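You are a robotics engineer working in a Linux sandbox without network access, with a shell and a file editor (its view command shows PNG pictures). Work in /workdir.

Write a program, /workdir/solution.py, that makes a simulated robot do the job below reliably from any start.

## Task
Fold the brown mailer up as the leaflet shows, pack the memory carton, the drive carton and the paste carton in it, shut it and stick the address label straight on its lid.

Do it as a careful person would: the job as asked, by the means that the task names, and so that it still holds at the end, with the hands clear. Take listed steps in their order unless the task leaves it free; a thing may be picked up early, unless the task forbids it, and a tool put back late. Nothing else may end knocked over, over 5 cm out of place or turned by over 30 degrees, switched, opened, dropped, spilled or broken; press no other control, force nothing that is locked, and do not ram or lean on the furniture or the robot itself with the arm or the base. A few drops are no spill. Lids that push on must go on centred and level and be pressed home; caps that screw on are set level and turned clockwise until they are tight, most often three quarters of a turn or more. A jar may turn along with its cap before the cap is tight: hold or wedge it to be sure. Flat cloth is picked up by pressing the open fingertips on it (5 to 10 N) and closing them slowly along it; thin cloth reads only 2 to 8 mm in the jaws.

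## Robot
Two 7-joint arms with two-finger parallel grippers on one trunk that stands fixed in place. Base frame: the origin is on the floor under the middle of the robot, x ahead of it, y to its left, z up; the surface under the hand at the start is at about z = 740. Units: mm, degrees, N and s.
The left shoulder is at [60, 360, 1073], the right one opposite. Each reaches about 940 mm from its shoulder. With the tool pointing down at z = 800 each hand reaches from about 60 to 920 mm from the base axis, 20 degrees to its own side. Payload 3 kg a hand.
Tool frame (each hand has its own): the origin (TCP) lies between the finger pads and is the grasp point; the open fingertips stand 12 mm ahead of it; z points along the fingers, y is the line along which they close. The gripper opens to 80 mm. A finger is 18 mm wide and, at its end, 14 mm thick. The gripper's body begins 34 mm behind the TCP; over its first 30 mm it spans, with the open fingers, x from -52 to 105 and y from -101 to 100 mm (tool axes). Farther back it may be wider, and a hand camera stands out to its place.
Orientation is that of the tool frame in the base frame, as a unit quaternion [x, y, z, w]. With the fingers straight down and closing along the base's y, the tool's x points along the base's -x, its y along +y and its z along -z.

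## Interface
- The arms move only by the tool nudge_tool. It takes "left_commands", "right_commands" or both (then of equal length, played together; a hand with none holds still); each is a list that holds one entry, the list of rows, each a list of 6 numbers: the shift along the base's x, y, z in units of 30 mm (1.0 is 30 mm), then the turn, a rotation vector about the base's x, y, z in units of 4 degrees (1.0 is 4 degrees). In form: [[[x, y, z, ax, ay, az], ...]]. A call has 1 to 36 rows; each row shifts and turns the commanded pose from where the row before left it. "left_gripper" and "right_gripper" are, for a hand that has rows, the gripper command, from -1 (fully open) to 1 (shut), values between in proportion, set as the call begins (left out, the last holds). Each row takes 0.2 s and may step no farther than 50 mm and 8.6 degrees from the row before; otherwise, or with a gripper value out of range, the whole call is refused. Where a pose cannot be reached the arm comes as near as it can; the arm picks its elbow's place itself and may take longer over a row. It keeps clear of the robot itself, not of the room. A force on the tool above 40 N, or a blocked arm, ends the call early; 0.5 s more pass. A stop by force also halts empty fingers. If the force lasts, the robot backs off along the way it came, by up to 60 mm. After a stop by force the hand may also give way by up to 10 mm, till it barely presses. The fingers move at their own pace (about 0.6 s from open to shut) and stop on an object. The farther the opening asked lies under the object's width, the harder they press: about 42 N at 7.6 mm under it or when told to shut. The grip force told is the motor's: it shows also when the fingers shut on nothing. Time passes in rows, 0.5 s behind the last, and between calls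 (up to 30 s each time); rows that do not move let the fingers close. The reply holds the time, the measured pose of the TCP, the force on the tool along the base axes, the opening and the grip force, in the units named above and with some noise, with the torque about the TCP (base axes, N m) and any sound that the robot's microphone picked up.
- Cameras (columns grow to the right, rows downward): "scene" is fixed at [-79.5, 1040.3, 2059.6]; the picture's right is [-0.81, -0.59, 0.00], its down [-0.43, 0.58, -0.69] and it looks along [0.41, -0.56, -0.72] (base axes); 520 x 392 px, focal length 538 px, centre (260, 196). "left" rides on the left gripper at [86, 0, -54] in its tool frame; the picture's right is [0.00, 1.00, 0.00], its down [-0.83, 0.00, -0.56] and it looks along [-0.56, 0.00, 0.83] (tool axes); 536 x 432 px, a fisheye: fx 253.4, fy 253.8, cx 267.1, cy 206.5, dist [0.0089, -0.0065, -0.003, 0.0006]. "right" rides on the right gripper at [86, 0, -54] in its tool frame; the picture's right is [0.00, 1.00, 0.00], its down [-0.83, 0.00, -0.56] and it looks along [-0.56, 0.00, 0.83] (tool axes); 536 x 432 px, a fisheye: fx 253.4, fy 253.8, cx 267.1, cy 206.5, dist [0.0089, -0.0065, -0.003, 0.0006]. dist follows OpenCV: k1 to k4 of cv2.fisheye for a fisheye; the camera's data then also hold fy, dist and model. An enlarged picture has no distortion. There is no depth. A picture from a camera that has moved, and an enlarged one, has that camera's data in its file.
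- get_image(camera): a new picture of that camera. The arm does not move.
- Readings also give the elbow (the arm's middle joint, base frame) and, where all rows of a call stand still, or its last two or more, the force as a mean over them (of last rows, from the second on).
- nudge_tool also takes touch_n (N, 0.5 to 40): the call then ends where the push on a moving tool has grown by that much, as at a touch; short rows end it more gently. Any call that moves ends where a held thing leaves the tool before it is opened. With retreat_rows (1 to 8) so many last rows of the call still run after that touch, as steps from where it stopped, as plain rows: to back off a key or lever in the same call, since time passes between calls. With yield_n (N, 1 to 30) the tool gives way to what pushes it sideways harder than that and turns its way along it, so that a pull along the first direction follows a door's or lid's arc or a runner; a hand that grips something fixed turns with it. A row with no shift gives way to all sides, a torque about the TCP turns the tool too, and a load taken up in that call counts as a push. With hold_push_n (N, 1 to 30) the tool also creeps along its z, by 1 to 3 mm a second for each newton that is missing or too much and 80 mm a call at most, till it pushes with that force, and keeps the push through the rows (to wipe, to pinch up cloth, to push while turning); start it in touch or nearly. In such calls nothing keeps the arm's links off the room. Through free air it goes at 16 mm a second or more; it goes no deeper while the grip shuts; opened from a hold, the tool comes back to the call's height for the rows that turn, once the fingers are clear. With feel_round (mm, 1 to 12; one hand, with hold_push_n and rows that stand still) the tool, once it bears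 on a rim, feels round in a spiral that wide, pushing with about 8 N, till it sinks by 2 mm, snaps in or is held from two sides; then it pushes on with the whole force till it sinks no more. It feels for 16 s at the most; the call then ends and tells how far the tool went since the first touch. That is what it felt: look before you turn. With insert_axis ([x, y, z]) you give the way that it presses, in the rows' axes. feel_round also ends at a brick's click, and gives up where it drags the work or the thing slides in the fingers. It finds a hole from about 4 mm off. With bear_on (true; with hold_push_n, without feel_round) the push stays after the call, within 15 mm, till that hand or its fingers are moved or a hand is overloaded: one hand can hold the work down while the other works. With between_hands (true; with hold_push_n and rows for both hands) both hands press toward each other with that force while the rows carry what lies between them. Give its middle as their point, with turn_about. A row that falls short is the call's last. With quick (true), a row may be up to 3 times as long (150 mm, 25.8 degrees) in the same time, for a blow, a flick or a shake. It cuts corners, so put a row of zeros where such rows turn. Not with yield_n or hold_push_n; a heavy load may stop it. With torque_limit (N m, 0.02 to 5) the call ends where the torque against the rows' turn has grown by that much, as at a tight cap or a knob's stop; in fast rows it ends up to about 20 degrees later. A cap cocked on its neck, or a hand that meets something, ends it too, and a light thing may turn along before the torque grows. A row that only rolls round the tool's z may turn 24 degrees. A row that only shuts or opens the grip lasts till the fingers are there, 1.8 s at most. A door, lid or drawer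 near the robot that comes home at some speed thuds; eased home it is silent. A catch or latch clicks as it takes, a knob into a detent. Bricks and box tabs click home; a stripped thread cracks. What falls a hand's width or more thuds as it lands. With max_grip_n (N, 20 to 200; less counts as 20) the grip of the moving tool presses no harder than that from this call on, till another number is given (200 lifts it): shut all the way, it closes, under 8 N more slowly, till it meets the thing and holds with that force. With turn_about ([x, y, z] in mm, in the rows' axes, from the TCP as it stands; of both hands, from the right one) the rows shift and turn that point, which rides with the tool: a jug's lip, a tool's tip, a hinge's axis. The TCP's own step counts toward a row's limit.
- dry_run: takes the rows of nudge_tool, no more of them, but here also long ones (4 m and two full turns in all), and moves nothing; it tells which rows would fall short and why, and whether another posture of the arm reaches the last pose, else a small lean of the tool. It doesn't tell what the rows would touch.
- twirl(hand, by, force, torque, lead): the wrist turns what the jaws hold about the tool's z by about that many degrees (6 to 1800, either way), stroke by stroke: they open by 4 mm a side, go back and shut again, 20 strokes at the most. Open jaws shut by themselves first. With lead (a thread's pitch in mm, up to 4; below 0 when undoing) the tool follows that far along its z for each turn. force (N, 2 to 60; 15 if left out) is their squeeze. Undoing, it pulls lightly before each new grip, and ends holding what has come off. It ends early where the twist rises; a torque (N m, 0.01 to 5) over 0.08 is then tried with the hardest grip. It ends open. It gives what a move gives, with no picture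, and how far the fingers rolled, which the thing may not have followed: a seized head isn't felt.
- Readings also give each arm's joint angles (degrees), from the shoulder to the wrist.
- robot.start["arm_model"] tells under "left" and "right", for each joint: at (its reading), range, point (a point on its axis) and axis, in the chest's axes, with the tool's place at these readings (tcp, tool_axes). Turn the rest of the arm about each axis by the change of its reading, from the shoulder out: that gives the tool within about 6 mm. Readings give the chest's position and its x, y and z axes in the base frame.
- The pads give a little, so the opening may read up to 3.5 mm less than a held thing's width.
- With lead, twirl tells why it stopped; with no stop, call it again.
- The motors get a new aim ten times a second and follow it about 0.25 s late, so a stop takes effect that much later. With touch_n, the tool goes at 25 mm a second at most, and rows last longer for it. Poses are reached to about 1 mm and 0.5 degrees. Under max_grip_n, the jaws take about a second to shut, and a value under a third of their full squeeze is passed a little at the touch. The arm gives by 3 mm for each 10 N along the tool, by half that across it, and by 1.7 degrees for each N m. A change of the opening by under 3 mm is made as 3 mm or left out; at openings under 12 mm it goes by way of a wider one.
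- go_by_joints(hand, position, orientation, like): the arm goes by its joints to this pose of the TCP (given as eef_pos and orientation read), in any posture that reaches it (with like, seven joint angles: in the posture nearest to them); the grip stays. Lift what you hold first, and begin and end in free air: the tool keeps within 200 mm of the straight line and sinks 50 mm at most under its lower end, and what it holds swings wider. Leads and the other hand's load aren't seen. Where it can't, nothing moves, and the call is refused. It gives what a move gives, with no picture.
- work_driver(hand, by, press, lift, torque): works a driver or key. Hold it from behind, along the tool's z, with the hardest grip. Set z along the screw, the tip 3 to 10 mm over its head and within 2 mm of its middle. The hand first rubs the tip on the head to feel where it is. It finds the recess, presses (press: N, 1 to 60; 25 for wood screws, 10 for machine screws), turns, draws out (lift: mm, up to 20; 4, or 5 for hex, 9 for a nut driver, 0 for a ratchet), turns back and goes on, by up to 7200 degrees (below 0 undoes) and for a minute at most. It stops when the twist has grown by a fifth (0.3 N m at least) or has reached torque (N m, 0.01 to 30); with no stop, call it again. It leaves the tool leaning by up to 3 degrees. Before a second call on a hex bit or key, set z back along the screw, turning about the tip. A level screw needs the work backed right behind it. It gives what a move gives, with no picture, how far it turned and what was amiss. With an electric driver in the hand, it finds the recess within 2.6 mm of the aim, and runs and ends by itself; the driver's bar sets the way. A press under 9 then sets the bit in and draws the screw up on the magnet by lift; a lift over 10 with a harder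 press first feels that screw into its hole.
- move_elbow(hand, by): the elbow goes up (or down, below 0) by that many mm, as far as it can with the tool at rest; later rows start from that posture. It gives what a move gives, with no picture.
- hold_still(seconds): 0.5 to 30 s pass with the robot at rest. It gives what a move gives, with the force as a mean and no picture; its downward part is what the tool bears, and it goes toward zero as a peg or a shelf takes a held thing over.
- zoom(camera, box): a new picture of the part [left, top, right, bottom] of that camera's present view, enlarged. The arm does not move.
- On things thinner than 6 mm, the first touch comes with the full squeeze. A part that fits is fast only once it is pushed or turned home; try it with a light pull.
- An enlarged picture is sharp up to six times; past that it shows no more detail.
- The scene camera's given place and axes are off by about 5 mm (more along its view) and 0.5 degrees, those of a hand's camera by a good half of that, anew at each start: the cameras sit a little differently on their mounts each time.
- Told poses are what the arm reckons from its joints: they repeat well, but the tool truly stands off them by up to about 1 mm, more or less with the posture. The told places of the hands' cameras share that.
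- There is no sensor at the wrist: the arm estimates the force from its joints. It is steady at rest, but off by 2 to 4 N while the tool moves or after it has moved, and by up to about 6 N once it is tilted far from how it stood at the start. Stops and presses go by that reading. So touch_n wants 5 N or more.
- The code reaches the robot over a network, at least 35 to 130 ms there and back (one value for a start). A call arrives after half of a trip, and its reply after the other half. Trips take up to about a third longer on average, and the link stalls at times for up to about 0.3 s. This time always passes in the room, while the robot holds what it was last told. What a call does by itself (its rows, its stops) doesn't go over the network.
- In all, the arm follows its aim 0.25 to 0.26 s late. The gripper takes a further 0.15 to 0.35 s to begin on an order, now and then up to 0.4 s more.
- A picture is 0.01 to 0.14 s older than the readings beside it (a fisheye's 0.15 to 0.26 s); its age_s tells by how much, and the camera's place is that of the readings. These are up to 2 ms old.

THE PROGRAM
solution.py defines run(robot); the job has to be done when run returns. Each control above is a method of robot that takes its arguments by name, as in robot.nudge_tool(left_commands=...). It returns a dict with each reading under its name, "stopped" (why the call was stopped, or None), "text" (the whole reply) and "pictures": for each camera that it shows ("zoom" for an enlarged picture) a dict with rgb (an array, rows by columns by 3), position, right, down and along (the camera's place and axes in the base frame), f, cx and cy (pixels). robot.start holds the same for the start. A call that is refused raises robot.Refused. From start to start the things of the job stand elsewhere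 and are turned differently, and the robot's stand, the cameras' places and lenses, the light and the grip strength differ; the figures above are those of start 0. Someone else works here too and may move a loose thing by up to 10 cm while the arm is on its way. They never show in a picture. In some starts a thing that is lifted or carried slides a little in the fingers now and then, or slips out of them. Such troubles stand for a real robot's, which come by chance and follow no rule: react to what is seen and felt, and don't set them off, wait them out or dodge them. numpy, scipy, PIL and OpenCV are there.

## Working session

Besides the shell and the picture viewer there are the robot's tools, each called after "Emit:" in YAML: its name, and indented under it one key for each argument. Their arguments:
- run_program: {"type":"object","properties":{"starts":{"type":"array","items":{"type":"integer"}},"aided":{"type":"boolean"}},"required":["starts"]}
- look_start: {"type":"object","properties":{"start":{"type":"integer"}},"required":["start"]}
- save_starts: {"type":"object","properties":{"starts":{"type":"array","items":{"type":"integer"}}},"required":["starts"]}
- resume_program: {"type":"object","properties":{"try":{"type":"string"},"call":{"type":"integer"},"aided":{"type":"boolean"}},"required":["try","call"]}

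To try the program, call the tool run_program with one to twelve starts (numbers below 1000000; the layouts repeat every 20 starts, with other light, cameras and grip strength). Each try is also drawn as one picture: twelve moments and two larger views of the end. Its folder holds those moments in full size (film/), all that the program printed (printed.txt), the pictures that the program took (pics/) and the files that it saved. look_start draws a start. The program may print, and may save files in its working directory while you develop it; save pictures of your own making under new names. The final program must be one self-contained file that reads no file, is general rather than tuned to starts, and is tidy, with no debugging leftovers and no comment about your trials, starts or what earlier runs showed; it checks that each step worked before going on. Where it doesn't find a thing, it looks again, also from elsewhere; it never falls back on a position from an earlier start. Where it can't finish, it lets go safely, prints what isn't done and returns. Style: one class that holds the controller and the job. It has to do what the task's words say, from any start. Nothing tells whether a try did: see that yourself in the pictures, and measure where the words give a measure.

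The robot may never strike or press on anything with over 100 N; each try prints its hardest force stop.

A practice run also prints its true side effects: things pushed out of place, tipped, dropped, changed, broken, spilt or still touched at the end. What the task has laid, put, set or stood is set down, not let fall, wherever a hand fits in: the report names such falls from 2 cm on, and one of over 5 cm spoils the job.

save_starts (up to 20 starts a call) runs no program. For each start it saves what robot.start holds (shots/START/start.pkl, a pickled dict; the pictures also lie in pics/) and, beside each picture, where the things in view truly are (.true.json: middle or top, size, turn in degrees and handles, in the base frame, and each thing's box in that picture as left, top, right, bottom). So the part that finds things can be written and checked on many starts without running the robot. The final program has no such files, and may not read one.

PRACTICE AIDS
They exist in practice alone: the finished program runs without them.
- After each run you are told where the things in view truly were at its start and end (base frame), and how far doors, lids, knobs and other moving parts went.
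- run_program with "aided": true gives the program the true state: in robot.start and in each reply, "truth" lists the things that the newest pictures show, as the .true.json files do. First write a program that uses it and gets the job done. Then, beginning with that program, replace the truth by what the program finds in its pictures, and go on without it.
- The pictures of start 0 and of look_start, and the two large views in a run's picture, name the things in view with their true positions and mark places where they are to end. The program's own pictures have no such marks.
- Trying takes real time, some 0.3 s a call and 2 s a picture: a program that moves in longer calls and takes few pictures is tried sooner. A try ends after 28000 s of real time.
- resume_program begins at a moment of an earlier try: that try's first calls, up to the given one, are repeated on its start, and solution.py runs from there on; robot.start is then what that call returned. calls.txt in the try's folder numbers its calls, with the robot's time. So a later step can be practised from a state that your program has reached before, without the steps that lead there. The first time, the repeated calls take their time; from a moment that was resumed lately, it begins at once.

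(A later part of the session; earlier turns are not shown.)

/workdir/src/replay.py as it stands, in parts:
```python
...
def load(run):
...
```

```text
truly, at the start (base frame, mm): brown mailer middle [428.0, 93.0, 741.0], turned -80.0 degrees; memory carton middle [384.0, -212.0, 748.0], turned 17.0 degrees; brown mailer inside top [431.0, 93.0, 743.0], turned -80.0 degrees; drive carton middle [577.0, -257.0, 748.0], turned 14.0 degrees; paste carton middle [723.0, -181.0, 748.0], turned 47.0 degrees; address label middle [685.0, 341.0, 815.0], turned -119.0 degrees; brown mailer left lid wing middle [584.0, 236.0, 741.0], turned to 0.0 degrees (shut 90.0, open 0.0); label feeder middle [720.0, 321.0, 777.0], turned -119.0 degrees; brown mailer left back ear middle [493.0, 227.0, 741.0], turned to 0.0 degrees (shut 90.0, open 0.0); brown mailer lid middle [604.0, 125.0, 741.0], turned to -0.0 degrees (shut 90.0, open 0.0); brown mailer left wall top middle [397.0, 260.0, 741.0], turned to 0.0 degrees (shut 90.0, open 0.0); brown mailer left inner wall middle [390.0, 296.0, 741.0], turned to 0.0 degrees (shut 90.0, open 0.0); brown mailer left outer wall middle [403.0, 223.0, 741.0], turned to -0.0 degrees (shut 90.0, open 0.0); brown mailer back wall middle [517.0, 109.0, 741.0], turned to -0.0 degrees (shut 90.0, open 0.0); brown mailer tuck flap middle [688.0, 141.0, 741.0], turned to -0.0 degrees (shut 90.0, open 0.0); blue memory module middle [622.0, 505.0, 753.0], turned -90.0 degrees
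truly, at the end (base frame, mm): address label middle [501.0, -10.0, 809.0], turned -85.0 degrees; brown mailer left wall top middle [492.0, 105.0, 809.0], turned to 93.0 degrees (shut 90.0, open 0.0); brown mailer right wall top middle [509.0, -85.0, 810.0], turned to 88.0 degrees (shut 90.0, open 0.0); brown mailer left outer wall middle [492.0, 108.0, 776.0], turned to 89.6 degrees (shut 90.0, open 0.0); brown mailer right outer wall middle [509.0, -88.0, 776.0], turned to 89.6 degrees (shut 90.0, open 0.0); brown mailer left inner wall middle [492.0, 101.0, 776.0], turned to 86.4 degrees (shut 90.0, open 0.0); brown mailer right inner wall middle [508.0, -81.0, 776.0], turned to 91.4 degrees (shut 90.0, open 0.0); brown mailer lid middle [501.0, 10.0, 807.0], turned to 91.5 degrees (shut 90.0, open 0.0); brown mailer front wall middle [444.0, 5.0, 775.0], turned to 89.4 degrees (shut 90.0, open 0.0); label feeder middle [720.0, 321.0, 777.0], turned -119.0 degrees; blue memory module middle [622.0, 505.0, 753.0], turned -90.0 degrees; card rest middle [682.0, 552.0, 745.0], turned -90.0 degrees; blue memory module middle [622.0, 599.0, 753.0], turned -90.0 degrees
truly, parts that move: brown mailer left lid wing turns from 90 (shut) to 0 (open) degrees: 0 at the start, -0.5 to 157.7 on the way, 89.1 at the end; brown mailer left back ear turns from 90 (shut) to 0 (open) degrees: 0 at the start, 0 to 148.3 on the way, 89.5 at the end; brown mailer lid turns from 90 (shut) to 0 (open) degrees: -0 at the start, -2.5 to 91.5 on the way, 91.5 at the end; brown mailer left wall top turns from 90 (shut) to 0 (open) degrees: 0 at the start, -0.5 to 94.6 on the way, 93 at the end; brown mailer left inner wall turns from 90 (shut) to 0 (open) degrees: 0 at the start, 0 to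 135.1 on the way, 86.4 at the end; brown mailer left outer wall turns from 90 (shut) to 0 (open) degrees: -0 at the start, -1.5 to 90.5 on the way, 89.6 at the end; brown mailer back wall turns from 90 (shut) to 0 (open) degrees: -0 at the start, -0 to 91.1 on the way, 90.9 at the end; brown mailer tuck flap turns from 90 (shut) to 0 (open) degrees: -0 at the start, -0.1 to 126.6 on the way, 88.1 at the end
The mailer is folded, packed, shut and labelled.

start 312: the program ran to its end; ended at 920 s after 584 calls; force stops 1, the hardest at 40 N; side effects: none; picture: runs/097_start312/film.png
truly, at the start (base frame, mm): brown mailer middle [427.0, 105.0, 741.0], turned -89.0 degrees; memory carton middle [746.0, -101.0, 748.0], turned 152.0 degrees; brown mailer inside top [431.0, 105.0, 743.0], turned -89.0 degrees; drive carton middle [558.0, -110.0, 748.0], turned 0.0 degrees; paste carton middle [341.0, -124.0, 748.0], turned -93.0 degrees; address label middle [651.0, 345.0, 815.0], turned -95.0 degrees; label feeder middle [692.0, 341.0, 777.0], turned -95.0 degrees; brown mailer left lid wing middle [603.0, 222.0, 741.0], turned to 0.0 degrees (shut 90.0, open 0.0); brown mailer left back ear middle [512.0, 227.0, 741.0], turned to 0.0 degrees (shut 90.0, open 0.0); brown mailer left inner wall middle [421.0, 312.0, 741.0], turned to 0.0 degrees (shut 90.0, open 0.0); brown mailer left wall top middle [422.0, 275.0, 741.0], turned to 0.0 degrees (shut 90.0, open 0.0); brown mailer lid middle [606.0, 110.0, 741.0], turned to -0.0 degrees (shut 90.0, open 0.0); brown mailer left outer wall middle [423.0, 238.0, 741.0], turned to -0.0 degrees (shut 90.0, open 0.0); brown mailer right lid wing middle [609.0, -2.0, 741.0], turned to 0.0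 degrees (shut 90.0, open 0.0); brown mailer tuck flap middle [691.0, 112.0, 741.0], turned to -0.0 degrees (shut 90.0, open 0.0); brown mailer back wall middle [517.0, 107.0, 741.0], turned to -0.0 degrees (shut 90.0, open 0.0)
truly, at the end (base frame, mm): address label middle [496.0, -10.0, 809.0], turned -84.0 degrees; brown mailer left wall top middle [483.0, 103.0, 809.0], turned to 93.1 degrees (shut 90.0, open 0.0); brown mailer right wall top middle [503.0, -86.0, 810.0], turned to 84.9 degrees (shut 90.0, open 0.0); brown mailer left outer wall middle [483.0, 107.0, 776.0], turned to 89.6 degrees (shut 90.0, open 0.0); brown mailer left lid wing middle [485.0, 96.0, 782.0], turned to 89.1 degrees (shut 90.0, open 0.0); brown mailer right outer wall middle [504.0, -89.0, 776.0], turned to 89.6 degrees (shut 90.0, open 0.0); brown mailer left inner wall middle [483.0, 99.0, 776.0], turned to 86.3 degrees (shut 90.0, open 0.0); brown mailer right lid wing middle [504.0, -78.0, 782.0], turned to 89.1 degrees (shut 90.0, open 0.0); brown mailer right inner wall middle [503.0, -82.0, 777.0], turned to 94.4 degrees (shut 90.0, open 0.0); brown mailer lid middle [494.0, 9.0, 807.0], turned to 91.5 degrees (shut 90.0, open 0.0); brown mailer front wall middle [437.0, 3.0, 775.0], turned to 89.4 degrees (shut 90.0, open 0.0); label feeder middle [692.0, 341.0, 777.0], turned -95.0 degrees; blue memory module middle [622.0, 555.0, 753.0], turned -90.0 degrees
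truly, parts that move: brown mailer left lid wing turns from 90 (shut) to 0 (open) degrees: 0 at the start, -0.8 to 158 on the way, 89.1 at the end; brown mailer left back ear turns from 90 (shut) to 0 (open) degrees: 0 at the start, -0.1 to 149.5 on the way, 89.5 at the end; brown mailer left inner wall turns from 90 (shut) to 0 (open) degrees: 0 at the start, 0 to 137.9 on the way, 86.3 at the end; brown mailer left wall top turns from 90 (shut) to 0 (open) degrees: 0 at the start, -1.6 to 94.4 on the way, 93.1 at the end; brown mailer lid turns from 90 (shut) to 0 (open) degrees: -0 at the start, -2.8 to 91.5 on the way, 91.5 at the end; brown mailer left outer wall turns from 90 (shut) to 0 (open) degrees: -0 at the start, -1.4 to 90.4 on the way, 89.6 at the end; brown mailer right lid wing turns from 90 (shut) to 0 (open) degrees: 0 at the start, -30 to 158.9 on the way, 89.1 at the end; brown mailer tuck flap turns from 90 (shut) to 0 (open) degrees: -0 at the start, -0.7 to 128.3 on the way, 88.1 at the end
The mailer is folded, packed, shut and labelled.

start 315: the program ran to its end; ended at 911 s after 578 calls; force stops 0; side effects: none; picture: runs/097_start315/film.png
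truly, at the start (base frame, mm): brown mailer middle [480.0, 71.0, 741.0], turned -92.0 degrees; memory carton middle [440.0, -234.0, 748.0], turned -49.0 degrees; brown mailer inside top [484.0, 71.0, 743.0], turned -92.0 degrees; drive carton middle [635.0, -231.0, 748.0], turned -8.0 degrees; paste carton middle [648.0, -135.0, 748.0], turned -16.0 degrees; address label middle [633.0, 307.0, 815.0], turned -69.0 degrees; label feeder middle [671.0, 321.0, 777.0], turned -69.0 degrees; brown mailer left lid wing middle [663.0, 178.0, 741.0], turned to 0.0 degrees (shut 90.0, open 0.0); brown mailer left back ear middle [573.0, 188.0, 741.0], turned to 0.0 degrees (shut 90.0, open 0.0); brown mailer right inner wall middle [474.0, -136.0, 741.0], turned to 0.0 degrees (shut 90.0, open 0.0); brown mailer right wall top middle [475.0, -99.0, 741.0], turned to 0.0 degrees (shut 90.0, open 0.0); brown mailer lid middle [660.0, 65.0, 741.0], turned to -0.0 degrees (shut 90.0, open 0.0); brown mailer left wall top middle [485.0, 241.0, 741.0], turned to 0.0 degrees (shut 90.0, open 0.0); brown mailer left outer wall middle [484.0, 203.0, 741.0], turned to -0.0 degrees (shut 90.0, open 0.0); brown mailer right back ear middle [566.0, -52.0, 741.0], turned to 0.0 degrees (shut 90.0, open 0.0); brown mailer left inner wall middle [486.0, 277.0, 741.0], turned to 0.0 degrees (shut 90.0, open 0.0)
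truly, at the end (base frame, mm): address label middle [495.0, -16.0, 809.0], turned -83.0 degrees; brown mailer left wall top middle [481.0, 98.0, 809.0], turned to 93.5 degrees (shut 90.0, open 0.0); brown mailer right wall top middle [506.0, -91.0, 810.0], turned to 87.8 degrees (shut 90.0, open 0.0); brown mailer left outer wall middle [481.0, 102.0, 776.0], turned to 89.6 degrees (shut 90.0, open 0.0); brown mailer left lid wing middle [484.0, 91.0, 782.0], turned to 89.5 degrees (shut 90.0, open 0.0); brown mailer right outer wall middle [506.0, -94.0, 776.0], turned to 89.6 degrees (shut 90.0, open 0.0); brown mailer left inner wall middle [482.0, 94.0, 776.0], turned to 85.9 degrees (shut 90.0, open 0.0); brown mailer right inner wall middle [505.0, -87.0, 776.0], turned to 91.6 degrees (shut 90.0, open 0.0); brown mailer lid middle [494.0, 4.0, 807.0], turned to 91.5 degrees (shut 90.0, open 0.0); label feeder middle [671.0, 321.0, 777.0], turned -69.0 degrees; brown mailer front wall middle [437.0, -3.0, 775.0], turned to 89.4 degrees (shut 90.0, open 0.0); card rest middle [682.0, 552.0, 745.0], turned -90.0 degrees
truly, parts that move: brown mailer left lid wing turns from 90 (shut) to 0 (open) degrees: 0 at the start, -0.8 to 160 on the way, 89.5 at the end; brown mailer left back ear turns from 90 (shut) to 0 (open) degrees: 0 at the start, 0 to 150.3 on the way, 89.5 at the end; brown mailer right inner wall turns from 90 (shut) to 0 (open) degrees: 0 at the start, 0 to 109.1 on the way, 91.6 at the end; brown mailer right wall top turns from 90 (shut) to 0 (open) degrees: 0 at the start, -0.1 to 99.4 on the way, 87.8 at the end; brown mailer lid turns from 90 (shut) to 0 (open) degrees: -0 at the start, -2.7 to 91.5 on the way, 91.5 at the end; brown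 mailer left wall top turns from 90 (shut) to 0 (open) degrees: 0 at the start, -1.6 to 94.9 on the way, 93.5 at the end; brown mailer left outer wall turns from 90 (shut) to 0 (open) degrees: -0 at the start, -2.2 to 90.5 on the way, 89.6 at the end; brown mailer right back ear turns from 90 (shut) to 0 (open) degrees: 0 at the start, -0.1 to 148.6 on the way, 89.5 at the end
The mailer is folded, packed, shut and labelled.

start 318: the program ran to its end; ended at 978 s after 622 calls; force stops 0; side effects: none; picture: runs/097_start318/film.png
truly, at the start (base frame, mm): brown mailer middle [388.0, 241.0, 741.0], turned -88.0 degrees; memory carton middle [350.0, -108.0, 748.0], turned 171.0 degrees; brown mailer inside top [392.0, 242.0, 743.0], turned -88.0 degrees; drive carton middle [519.0, -49.0, 748.0], turned -63.0 degrees; paste carton middle [612.0, -5.0, 748.0], turned -55.0 degrees; address label middle [630.0, 455.0, 815.0], turned -110.0 degrees; brown mailer left back ear middle [473.0, 364.0, 741.0], turned to 0.0 degrees (shut 90.0, open 0.0); brown mailer left lid wing middle [563.0, 360.0, 741.0], turned to 0.0 degrees (shut 90.0, open 0.0); label feeder middle [668.0, 441.0, 777.0], turned -110.0 degrees; brown mailer back wall middle [478.0, 244.0, 741.0], turned to -0.0 degrees (shut 90.0, open 0.0); brown mailer lid middle [567.0, 247.0, 741.0], turned to -0.0 degrees (shut 90.0, open 0.0); brown mailer left outer wall middle [383.0, 374.0, 741.0], turned to -0.0 degrees (shut 90.0, open 0.0); brown mailer left wall top middle [382.0, 411.0, 741.0], turned to 0.0 degrees (shut 90.0, open 0.0); brown mailer right inner wall middle [395.0, 35.0, 741.0], turned to 0.0 degrees (shut 90.0, open 0.0); brown mailer left inner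 wall middle [381.0, 448.0, 741.0], turned to 0.0 degrees (shut 90.0, open 0.0); brown mailer right wall top middle [393.0, 72.0, 741.0], turned to 0.0 degrees (shut 90.0, open 0.0)
truly, at the end (base frame, mm): address label middle [447.0, -9.0, 809.0], turned -89.0 degrees; brown mailer left wall top middle [444.0, 106.0, 809.0], turned to 92.8 degrees (shut 90.0, open 0.0); brown mailer right wall top middle [449.0, -84.0, 810.0], turned to 86.1 degrees (shut 90.0, open 0.0); brown mailer left outer wall middle [444.0, 109.0, 776.0], turned to 89.6 degrees (shut 90.0, open 0.0); brown mailer right outer wall middle [450.0, -88.0, 776.0], turned to 89.6 degrees (shut 90.0, open 0.0); brown mailer left inner wall middle [444.0, 102.0, 776.0], turned to 86.6 degrees (shut 90.0, open 0.0); brown mailer right inner wall middle [449.0, -80.0, 777.0], turned to 93.2 degrees (shut 90.0, open 0.0); brown mailer lid middle [447.0, 11.0, 807.0], turned to 91.5 degrees (shut 90.0, open 0.0); brown mailer front wall middle [390.0, 9.0, 775.0], turned to 89.4 degrees (shut 90.0, open 0.0); label feeder middle [668.0, 441.0, 777.0], turned -110.0 degrees; blue memory module middle [572.0, 605.0, 753.0], turned -90.0 degrees
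truly, parts that move: brown mailer left back ear turns from 90 (shut) to 0 (open) degrees: 0 at the start, -0.1 to 150.3 on the way, 89.5 at the end; brown mailer left lid wing turns from 90 (shut) to 0 (open) degrees: 0 at the start, -0.7 to 163.8 on the way, 91.5 at the end; brown mailer back wall turns from 90 (shut) to 0 (open) degrees: -0 at the start, -0 to 91.1 on the way, 90.9 at the end; brown mailer lid turns from 90 (shut) to 0 (open) degrees: -0 at the start, -5 to 91.5 on the way, 91.5 at the end; brown mailer left outer wall turns from 90 (shut) to 0 (open) degrees: -0 at the start, -2 to 90.5 on the way, 89.6 at the end; brown mailer left wall top turns from 90 (shut) to 0 (open) degrees: 0 at the start, -0.5 to 94.3 on the way, 92.8 at the end; brown mailer right inner wall turns from 90 (shut) to 0 (open) degrees: 0 at the start, 0 to 135.9 on the way, 93.2 at the end; brown mailer left inner wall turns from 90 (shut) to 0 (open) degrees: 0 at the start, 0 to 135.2 on the way, 86.6 at the end
The mailer is folded, packed, shut and labelled.

start 319: the program ran to its end; ended at 928 s after 561 calls; force stops 0; side effects: none; picture: runs/097_start319/film.png
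truly, at the start (base frame, mm): brown mailer middle [566.0, 58.0, 741.0], turned -104.0 degrees; memory carton middle [468.0, -249.0, 748.0], turned 46.0 degrees; brown mailer inside top [570.0, 57.0, 743.0], turned -104.0 degrees; drive carton middle [658.0, -223.0, 748.0], turned -10.0 degrees; paste carton middle [816.0, -218.0, 748.0], turned 65.0 degrees; address label middle [757.0, 284.0, 815.0], turned -72.0 degrees; brown mailer right inner wall middle [517.0, -143.0, 741.0], turned to 0.0 degrees (shut 90.0, open 0.0); brown mailer right wall top middle [526.0, -107.0, 741.0], turned to 0.0 degrees (shut 90.0, open 0.0); brown mailer right outer wall middle [535.0, -71.0, 741.0], turned to -0.0 degrees (shut 90.0, open 0.0); brown mailer left front ear middle [508.0, 195.0, 741.0], turned to -0.0 degrees (shut 90.0, open 0.0); brown mailer left outer wall middle [598.0, 186.0, 741.0], turned to -0.0 degrees (shut 90.0, open 0.0); brown mailer left wall top middle [607.0, 223.0, 741.0], turned to 0.0 degrees (shut 90.0, open 0.0); brown mailer right front ear middle [451.0, -38.0, 741.0], turned to -0.0 degrees (shut 90.0, open 0.0); brown mailer left inner wall middle [615.0, 258.0, 741.0], turned to 0.0 degrees (shut 90.0, open 0.0); brown mailer right back ear middle [624.0, -80.0, 741.0], turned to 0.0 degrees (shut 90.0, open 0.0); brown mailer front wall middle [479.0, 79.0, 741.0], turned to 0.0 degrees (shut 90.0, open 0.0)
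truly, at the end (base frame, mm): address label middle [496.0, -8.0, 809.0], turned -85.0 degrees; brown mailer left wall top middle [486.0, 105.0, 809.0], turned to 93.3 degrees (shut 90.0, open 0.0); brown mailer right wall top middle [503.0, -84.0, 810.0], turned to 85.4 degrees (shut 90.0, open 0.0); brown mailer left outer wall middle [485.0, 109.0, 776.0], turned to 89.6 degrees (shut 90.0, open 0.0); brown mailer right outer wall middle [504.0, -88.0, 776.0], turned to 89.6 degrees (shut 90.0, open 0.0); brown mailer left lid wing middle [488.0, 98.0, 782.0], turned to 89.2 degrees (shut 90.0, open 0.0); brown mailer left inner wall middle [486.0, 102.0, 776.0], turned to 86.1 degrees (shut 90.0, open 0.0); brown mailer right inner wall middle [503.0, -80.0, 777.0], turned to 93.9 degrees (shut 90.0, open 0.0); brown mailer lid middle [495.0, 11.0, 807.0], turned to 91.5 degrees (shut 90.0, open 0.0); brown mailer front wall middle [438.0, 5.0, 775.0], turned to 89.4 degrees (shut 90.0, open 0.0); blue memory module middle [672.0, 455.0, 753.0], turned -90.0 degrees; label feeder middle [795.0, 297.0, 777.0], turned -72.0 degrees; red wireless card middle [729.0, 462.0, 753.0], turned -90.0 degrees; blue memory module middle [672.0, 549.0, 753.0], turned -90.0 degrees; card rest middle [732.0, 502.0, 745.0], turned -90.0 degrees; purple usb board middle [786.0, 444.0, 755.0], turned -90.0 degrees
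truly, parts that move: brown mailer right inner wall turns from 90 (shut) to 0 (open) degrees: 0 at the start, 0 to 136.7 on the way, 93.9 at the end; brown mailer right wall top turns from 90 (shut) to 0 (open) degrees: 0 at the start, 0 to 90.3 on the way, 85.4 at the end; brown mailer right outer wall turns from 90 (shut) to 0 (open) degrees: -0 at the start, -0 to 90.5 on the way, 89.6 at the end; brown mailer left front ear turns from 90 (shut) to 0 (open) degrees: -0 at the start, -18.9 to 153.8 on the way, 89.5 at the end; brown mailer left outer wall turns from 90 (shut) to 0 (open) degrees: -0 at the start, -0.4 to 90.4 on the way, 89.6 at the end; brown mailer left wall top turns from 90 (shut) to 0 (open) degrees: 0 at the start, -1.6 to 94.9 on the way, 93.3 at the end; brown mailer right front ear turns from 90 (shut) to 0 (open) degrees: -0 at the start, -44.8 to 153 on the way, 89.5 at the end; brown mailer left inner wall turns from 90 (shut) to 0 (open) degrees: 0 at the start, 0 to 139 on the way, 86.1 at the end
The mailer is folded, packed, shut and labelled.

start 320: the program ran to its end; ended at 819 s after 536 calls; force stops 0; side effects: none; picture: runs/097_start320/film.png
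truly, at the start (base frame, mm): brown mailer middle [460.0, 102.0, 741.0], turned -86.0 degrees; memory carton middle [522.0, -199.0, 748.0], turned -25.0 degrees; brown mailer inside top [464.0, 103.0, 743.0], turned -86.0 degrees; drive carton middle [653.0, -192.0, 748.0], turned -8.0 degrees; paste carton middle [651.0, -66.0, 748.0], turned -176.0 degrees; address label middle [608.0, 362.0, 815.0], turned -102.0 degrees; label feeder middle [648.0, 354.0, 777.0], turned -102.0 degrees; brown mailer left back ear middle [541.0, 228.0, 741.0], turned to 0.0 degrees (shut 90.0, open 0.0); brown mailer left lid wing middle [631.0, 226.0, 741.0], turned to 0.0 degrees (shut 90.0, open 0.0); brown mailer left inner wall middle [446.0, 309.0, 741.0], turned to 0.0 degrees (shut 90.0, open 0.0); brown mailer left wall top middle [448.0, 272.0, 741.0], turned to 0.0 degrees (shut 90.0, open 0.0); brown mailer left outer wall middle [451.0, 235.0, 741.0], turned to -0.0 degrees (shut 90.0, open 0.0); brown mailer right inner wall middle [473.0, -104.0, 741.0], turned to 0.0 degrees (shut 90.0, open 0.0); brown mailer back wall middle [550.0, 108.0, 741.0], turned to -0.0 degrees (shut 90.0, open 0.0); brown mailer lid middle [639.0, 114.0, 741.0], turned to -0.0 degrees (shut 90.0, open 0.0); brown mailer right wall top middle [471.0, -67.0, 741.0], turned to 0.0 degrees (shut 90.0, open 0.0)
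truly, at the end (base frame, mm): brown mailer middle [459.0, 20.0, 741.0], turned -89.0 degrees; memory carton middle [463.0, 64.0, 751.0], turned -180.0 degrees; brown mailer inside top [463.0, 20.0, 743.0], turned -89.0 degrees; drive carton middle [437.0, -148.0, 748.0], turned 0.0 degrees; paste carton middle [771.0, -171.0, 748.0], turned 180.0 degrees; address label middle [608.0, 362.0, 815.0], turned -102.0 degrees; label feeder middle [648.0, 354.0, 777.0], turned -102.0 degrees; brown mailer left lid wing middle [514.0, 133.0, 864.0], turned to -0.1 degrees (shut 90.0, open 0.0); brown mailer right lid wing middle [519.0, -92.0, 864.0], turned to -6.1 degrees (shut 90.0, open 0.0); brown mailer left wall top middle [458.0, 115.0, 810.0], turned to 87.6 degrees (shut 90.0, open 0.0); brown mailer tuck flap middle [514.0, 21.0, 950.0], turned to 0.1 degrees (shut 90.0, open 0.0); blue memory module middle [622.0, 555.0, 753.0], turned -90.0 degrees; brown mailer left outer wall middle [458.0, 118.0, 776.0], turned to 89.6 degrees (shut 90.0, open 0.0); brown mailer left inner wall middle [458.0, 111.0, 776.0], turned to 91.8 degrees (shut 90.0, open 0.0); brown mailer right wall top middle [460.0, -75.0, 810.0], turned to 85.8 degrees (shut 90.0, open 0.0); brown mailer lid middle [515.0, 21.0, 864.0], turned to 1.2 degrees (shut 90.0, open 0.0)
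truly, parts that move: brown mailer left back ear turns from 90 (shut) to 0 (open) degrees: 0 at the start, 0 to 150.3 on the way, 89.5 at the end; brown mailer left lid wing turns from 90 (shut) to 0 (open) degrees: 0 at the start, -0.9 to 0.6 on the way, -0.1 at the end; brown mailer left inner wall turns from 90 (shut) to 0 (open) degrees: 0 at the start, 0 to 135.2 on the way, 91.8 at the end; brown mailer left wall top turns from 90 (shut) to 0 (open) degrees: 0 at the start, -1.5 to 89.5 on the way, 87.6 at the end; brown mailer left outer wall turns from 90 (shut) to 0 (open) degrees: -0 at the start, -0.8 to 90.5 on the way, 89.6 at the end; brown mailer right inner wall turns from 90 (shut) to 0 (open) degrees: 0 at the start, -0.1 to 138.5 on the way, 93.5 at the end; brown mailer back wall turns from 90 (shut) to 0 (open) degrees: -0 at the start, -0 to 89.7 on the way, 89.7 at the end; brown mailer lid turns from 90 (shut) to 0 (open) degrees: -0 at the start, -0 to 9.5 on the way, 1.2 at the end
Trying again to pack the memory carton: stopped in row 2 (right hand): the held thing left the tool; the commanded pose is now the measured one
Trying again to pack the drive carton: stopped in row 6 (right hand): the held thing left the tool; the commanded pose is now the measured one
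Trying again to pack the drive carton: stopped in row 3 (right hand): the force on the tool changed by as much as was asked; the commanded pose now lies on the row's line, as far along as the tool got
Gave up: pack the drive carton: stopped in row 3 (right hand): the force on the tool changed by as much as was asked; the commanded pose now lies on the row's line, as far along as the tool got. Not done: pack the drive carton; pack the paste carton; slide the box within reach of both arms; fold the left wing; fold the right wing; shut the lid; stick the label on; check the label.

start 325: the program ran to its end; ended at 1018 s after 630 calls; force stops 1, the hardest at 40 N; side effects: none; picture: runs/097_start325/film.png
truly, at the start (base frame, mm): brown mailer middle [457.0, 1.0, 741.0], turned -67.0 degrees; memory carton middle [296.0, -202.0, 748.0], turned -76.0 degrees; brown mailer inside top [461.0, 3.0, 743.0], turned -67.0 degrees; drive carton middle [434.0, -274.0, 748.0], turned 169.0 degrees; paste carton middle [679.0, -125.0, 748.0], turned -44.0 degrees; address label middle [501.0, 359.0, 815.0], turned -75.0 degrees; brown mailer left lid wing middle [578.0, 174.0, 741.0], turned to 0.0 degrees (shut 90.0, open 0.0); label feeder middle [541.0, 370.0, 777.0], turned -75.0 degrees; brown mailer right inner wall middle [538.0, -189.0, 741.0], turned to 0.0 degrees (shut 90.0, open 0.0); brown mailer tuck flap middle [701.0, 105.0, 741.0], turned to -0.0 degrees (shut 90.0, open 0.0); brown mailer left back ear middle [492.0, 146.0, 741.0], turned to 0.0 degrees (shut 90.0, open 0.0); brown mailer lid middle [622.0, 71.0, 741.0], turned to -0.0 degrees (shut 90.0, open 0.0); brown mailer right wall top middle [524.0, -155.0, 741.0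], turned to 0.0 degrees (shut 90.0, open 0.0); leaflet middle [859.0, 75.0, 873.0], turned -96.0 degrees; brown mailer right outer wall middle [509.0, -121.0, 741.0], turned to -0.0 degrees (shut 90.0, open 0.0); brown mailer back wall middle [540.0, 36.0, 741.0], turned to -0.0 degrees (shut 90.0, open 0.0)
truly, at the end (base frame, mm): address label middle [473.0, -8.0, 809.0], turned -89.0 degrees; brown mailer left wall top middle [474.0, 106.0, 809.0], turned to 93.0 degrees (shut 90.0, open 0.0); brown mailer right wall top middle [477.0, -84.0, 810.0], turned to 85.3 degrees (shut 90.0, open 0.0); label feeder middle [540.0, 370.0, 777.0], turned -75.0 degrees; brown mailer left outer wall middle [474.0, 110.0, 776.0], turned to 89.6 degrees (shut 90.0, open 0.0); brown mailer right outer wall middle [477.0, -87.0, 776.0], turned to 89.6 degrees (shut 90.0, open 0.0); brown mailer left lid wing middle [476.0, 99.0, 782.0], turned to 89.1 degrees (shut 90.0, open 0.0); brown mailer left inner wall middle [474.0, 103.0, 776.0], turned to 86.4 degrees (shut 90.0, open 0.0); brown mailer right inner wall middle [477.0, -80.0, 777.0], turned to 94.0 degrees (shut 90.0, open 0.0); brown mailer lid middle [476.0, 11.0, 807.0], turned to 91.5 degrees (shut 90.0, open 0.0); brown mailer front wall middle [419.0, 10.0, 775.0], turned to 89.4 degrees (shut 90.0, open 0.0); card rest middle [632.0, 552.0, 745.0], turned -90.0 degrees
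truly, parts that move: brown mailer left lid wing turns from 90 (shut) to 0 (open) degrees: 0 at the start, -1 to 158.9 on the way, 89.1 at the end; brown mailer right inner wall turns from 90 (shut) to 0 (open) degrees: 0 at the start, 0 to 138.5 on the way, 94 at the end; brown mailer tuck flap turns from 90 (shut) to 0 (open) degrees: -0 at the start, -0.1 to 128.8 on the way, 88.1 at the end; brown mailer left back ear turns from 90 (shut) to 0 (open) degrees: 0 at the start, -0.1 to 148 on the way, 89.5 at the end; brown mailer lid turns from 90 (shut) to 0 (open) degrees: -0 at the start, -2.2 to 91.5 on the way, 91.5 at the end; brown mailer right wall top turns from 90 (shut) to 0 (open) degrees: 0 at the start, 0 to 88.6 on the way, 85.3 at the end; brown mailer right outer wall turns from 90 (shut) to 0 (open) degrees: -0 at the start, -0 to 90.5 on the way, 89.6 at the end; brown mailer back wall turns from 90 (shut) to 0 (open) degrees: -0 at the start, -0 to 91.1 on the way, 90.9 at the end
Trying again to fold the left front ear: stopped in row 3 (left hand): the force on the tool passed its limit at 40 N (the readings are from after the stop); the commanded pose is now the measured one
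The mailer is folded, packed, shut and labelled.
```

```bash
cd /workdir && cp final.py v1_final.py; ls runs/097_start320 runs/097_start320/pics | head -20; ls runs/097_start320/pics | tail -40 | grep png | tr '\n' ' '; grep -n -i 'held thing' runs/097_start320/calls.txt | cut -c1-200 | tail -5; sed -n 395,400p runs/097_start320/calls.txt | cut -c1-200; grep -hE 'STOP.*held thing' runs/0[6-9]*/log.txt | cut -c1-70
```

```text
runs/097_start320:
calls.txt
film
film.png
pics
printed.txt
solution.py

runs/097_start320/pics:
000_left.json
000_left.png
000_right.json
000_right.png
000_scene.json
000_scene.png
003_left.json
003_left.png
005_right.json
005_right.png
009_left.json
447_right.png 450_right.png 459_left.png 461_right.png 464_right.png 472_right.png 480_right.png 491_left.png 493_right.png 515_left.png 517_right.png 528_right.png 534_right.png 538_right.png 542_right.png 546_right.png 560_left.png 562_right.png 574_right.png 578_right.png 395 625.0 s hold_still
396 625.2 s get_image
397 627.2 s nudge_tool
398 629.9 s nudge_tool
399 631.0 s hold_still
400 631.0 s get_image
[262] t432 ** STOP fold_wall row 2 (left hand): the held thing left th
[338] t576 ** STOP seat_wall row 3 (right hand): the held thing left t
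[350] t599 ** STOP fold_wall row 4 (right hand): the held thing left t
[278] t437 ** STOP fold_wall row 4 (left hand): the held thing left th
[268] t448 ** STOP fold_wall row 3 (left hand): the held thing left th
[307] t544 ** STOP seat_wall row 3 (right hand): the held thing left t
[245] t408 ** STOP fold_wall row 2 (left hand): the held thing left th
[249] t416 ** STOP seat_wall row 3 (left hand): the held thing left th
[253] t424 ** STOP fold_wall row 4 (left hand): the held thing left th
[317] t544 ** STOP fold_wall row 2 (right hand): the held thing left t
[325] t560 ** STOP fold_wall row 4 (right hand): the held thing left t
[245] t384 ** STOP fold_wall row 2 (left hand): the held thing left th
[321] t520 ** STOP seat_wall row 3 (right hand): the held thing left t
[333] t545 ** STOP fold_wall row 4 (right hand): the held thing left t
[320] t523 ** STOP fold_wall row 4 (right hand): the held thing left t
[393] t615 ** STOP pack row 3 (right hand): the held thing left the to
[487] t768 ** STOP grip row 3 (left hand): the held thing left the too
```

View /workdir/runs/097_start320/film.png

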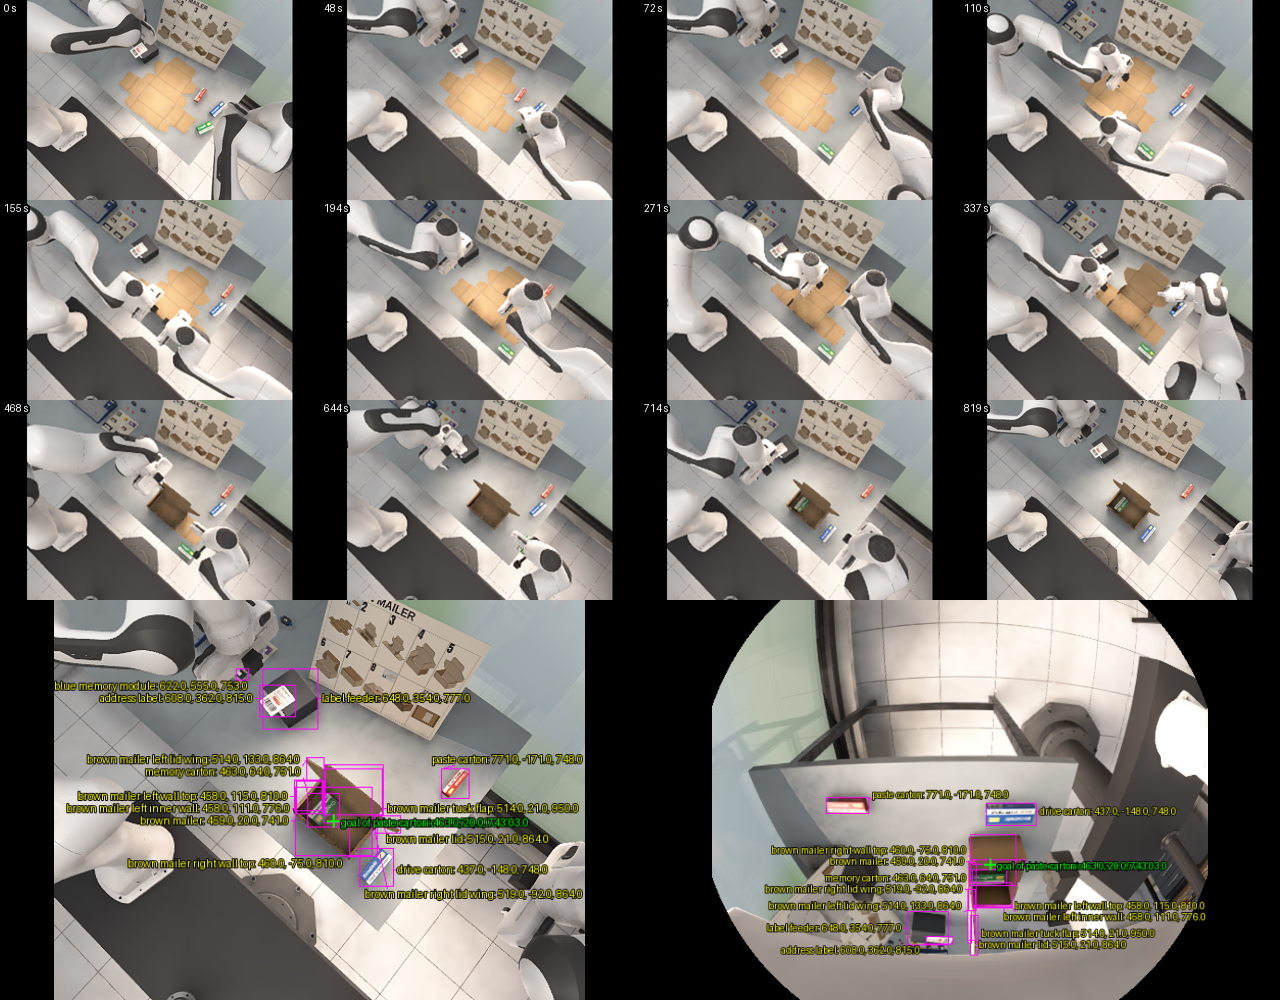

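```bash
cd /workdir && cat > /tmp/chk.py <<'P'
import sys,glob,json,re
import numpy as np
from PIL import Image, ImageDraw
tiles=[]
for d in sorted(sum((glob.glob('/workdir/runs/'+a+'*') for a in sys.argv[1:]),[])):
    P=[(f,json.load(open(f))) for f in sorted(glob.glob(d+'/pics/*_*.json')) if not f.endswith('true.json') and 'scene' not in f]
    def z(j): return (j.get('position') or j['camera']['position'])[2]
    top=[f for f,j in P if int(f.split('/')[-1][:3])>400 and 1075<z(j)<1100 and j['along'][1]<-0.4 and abs(j['along'][2]+0.83)<0.03 and 'left' in f]
    row=[]
    for f,box in ((top[-1] if top else P[-1][0],(170,0,430,260)),(P[-1][0],(188,150,348,310))):
        row.append(Image.open(f[:-5]+'.png').convert('RGB').crop(box).resize((200,200),Image.LANCZOS))
    t=Image.fromarray(np.vstack([np.array(r) for r in row])); ImageDraw.Draw(t).text((3,3),d[-3:],fill=(255,255,0)); tiles.append(np.array(t))
while len(tiles)%5 and len(tiles)>5: tiles.append(tiles[0]*0)
Image.fromarray(np.vstack([np.hstack(tiles[i:i+5]) for i in range(0,len(tiles),5)])).save('/tmp/o.png')
P
python /tmp/chk.py 097; for d in runs/095* runs/090*; do grep -hE 'fold_front_ear/hover/hop' $d/log.txt | grep -oE '[LR]FE=-[0-9]+' | tr '\n' ' '; echo -n '| '; done
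```

```text
LFE=-18 RFE=-18 RFE=-18 | LFE=-22 RFE=-22 RFE=-22 | LFE=-15 RFE=-15 RFE=-15 | LFE=-13 RFE=-13 RFE=-13 | LFE=-14 RFE=-14 RFE=-14 | LFE=-18 RFE=-18 RFE=-18 | LFE=-18 RFE=-18 RFE=-18 | LFE=-15 RFE=-15 RFE=-15 | LFE=-14 RFE=-14 RFE=-14 | LFE=-15 RFE=-15 RFE=-15 | LFE=-18 RFE=-18 RFE=-18 | LFE=-17 RFE=-17 RFE=-17 RFE=-17 | LFE=-23 RFE=-23 RFE=-23 | LFE=-17 RFE=-17 RFE=-17 | LFE=-16 RFE=-16 RFE=-16 | LFE=-17 RFE=-17 RFE=-17 | LFE=-18 RFE=-18 RFE=-18 | LFE=-18 RFE=-18 RFE=-18 | LFE=-15 RFE=-15 RFE=-15 | LFE=-20 RFE=-20 RFE=-20 | LFE=-18 RFE=-18 RFE=-18 | LFE=-18 RFE=-18 RFE=-18 | LFE=-15 RFE=-15 RFE=-15 | LFE=-21 RFE=-21 RFE=-21 | 
```

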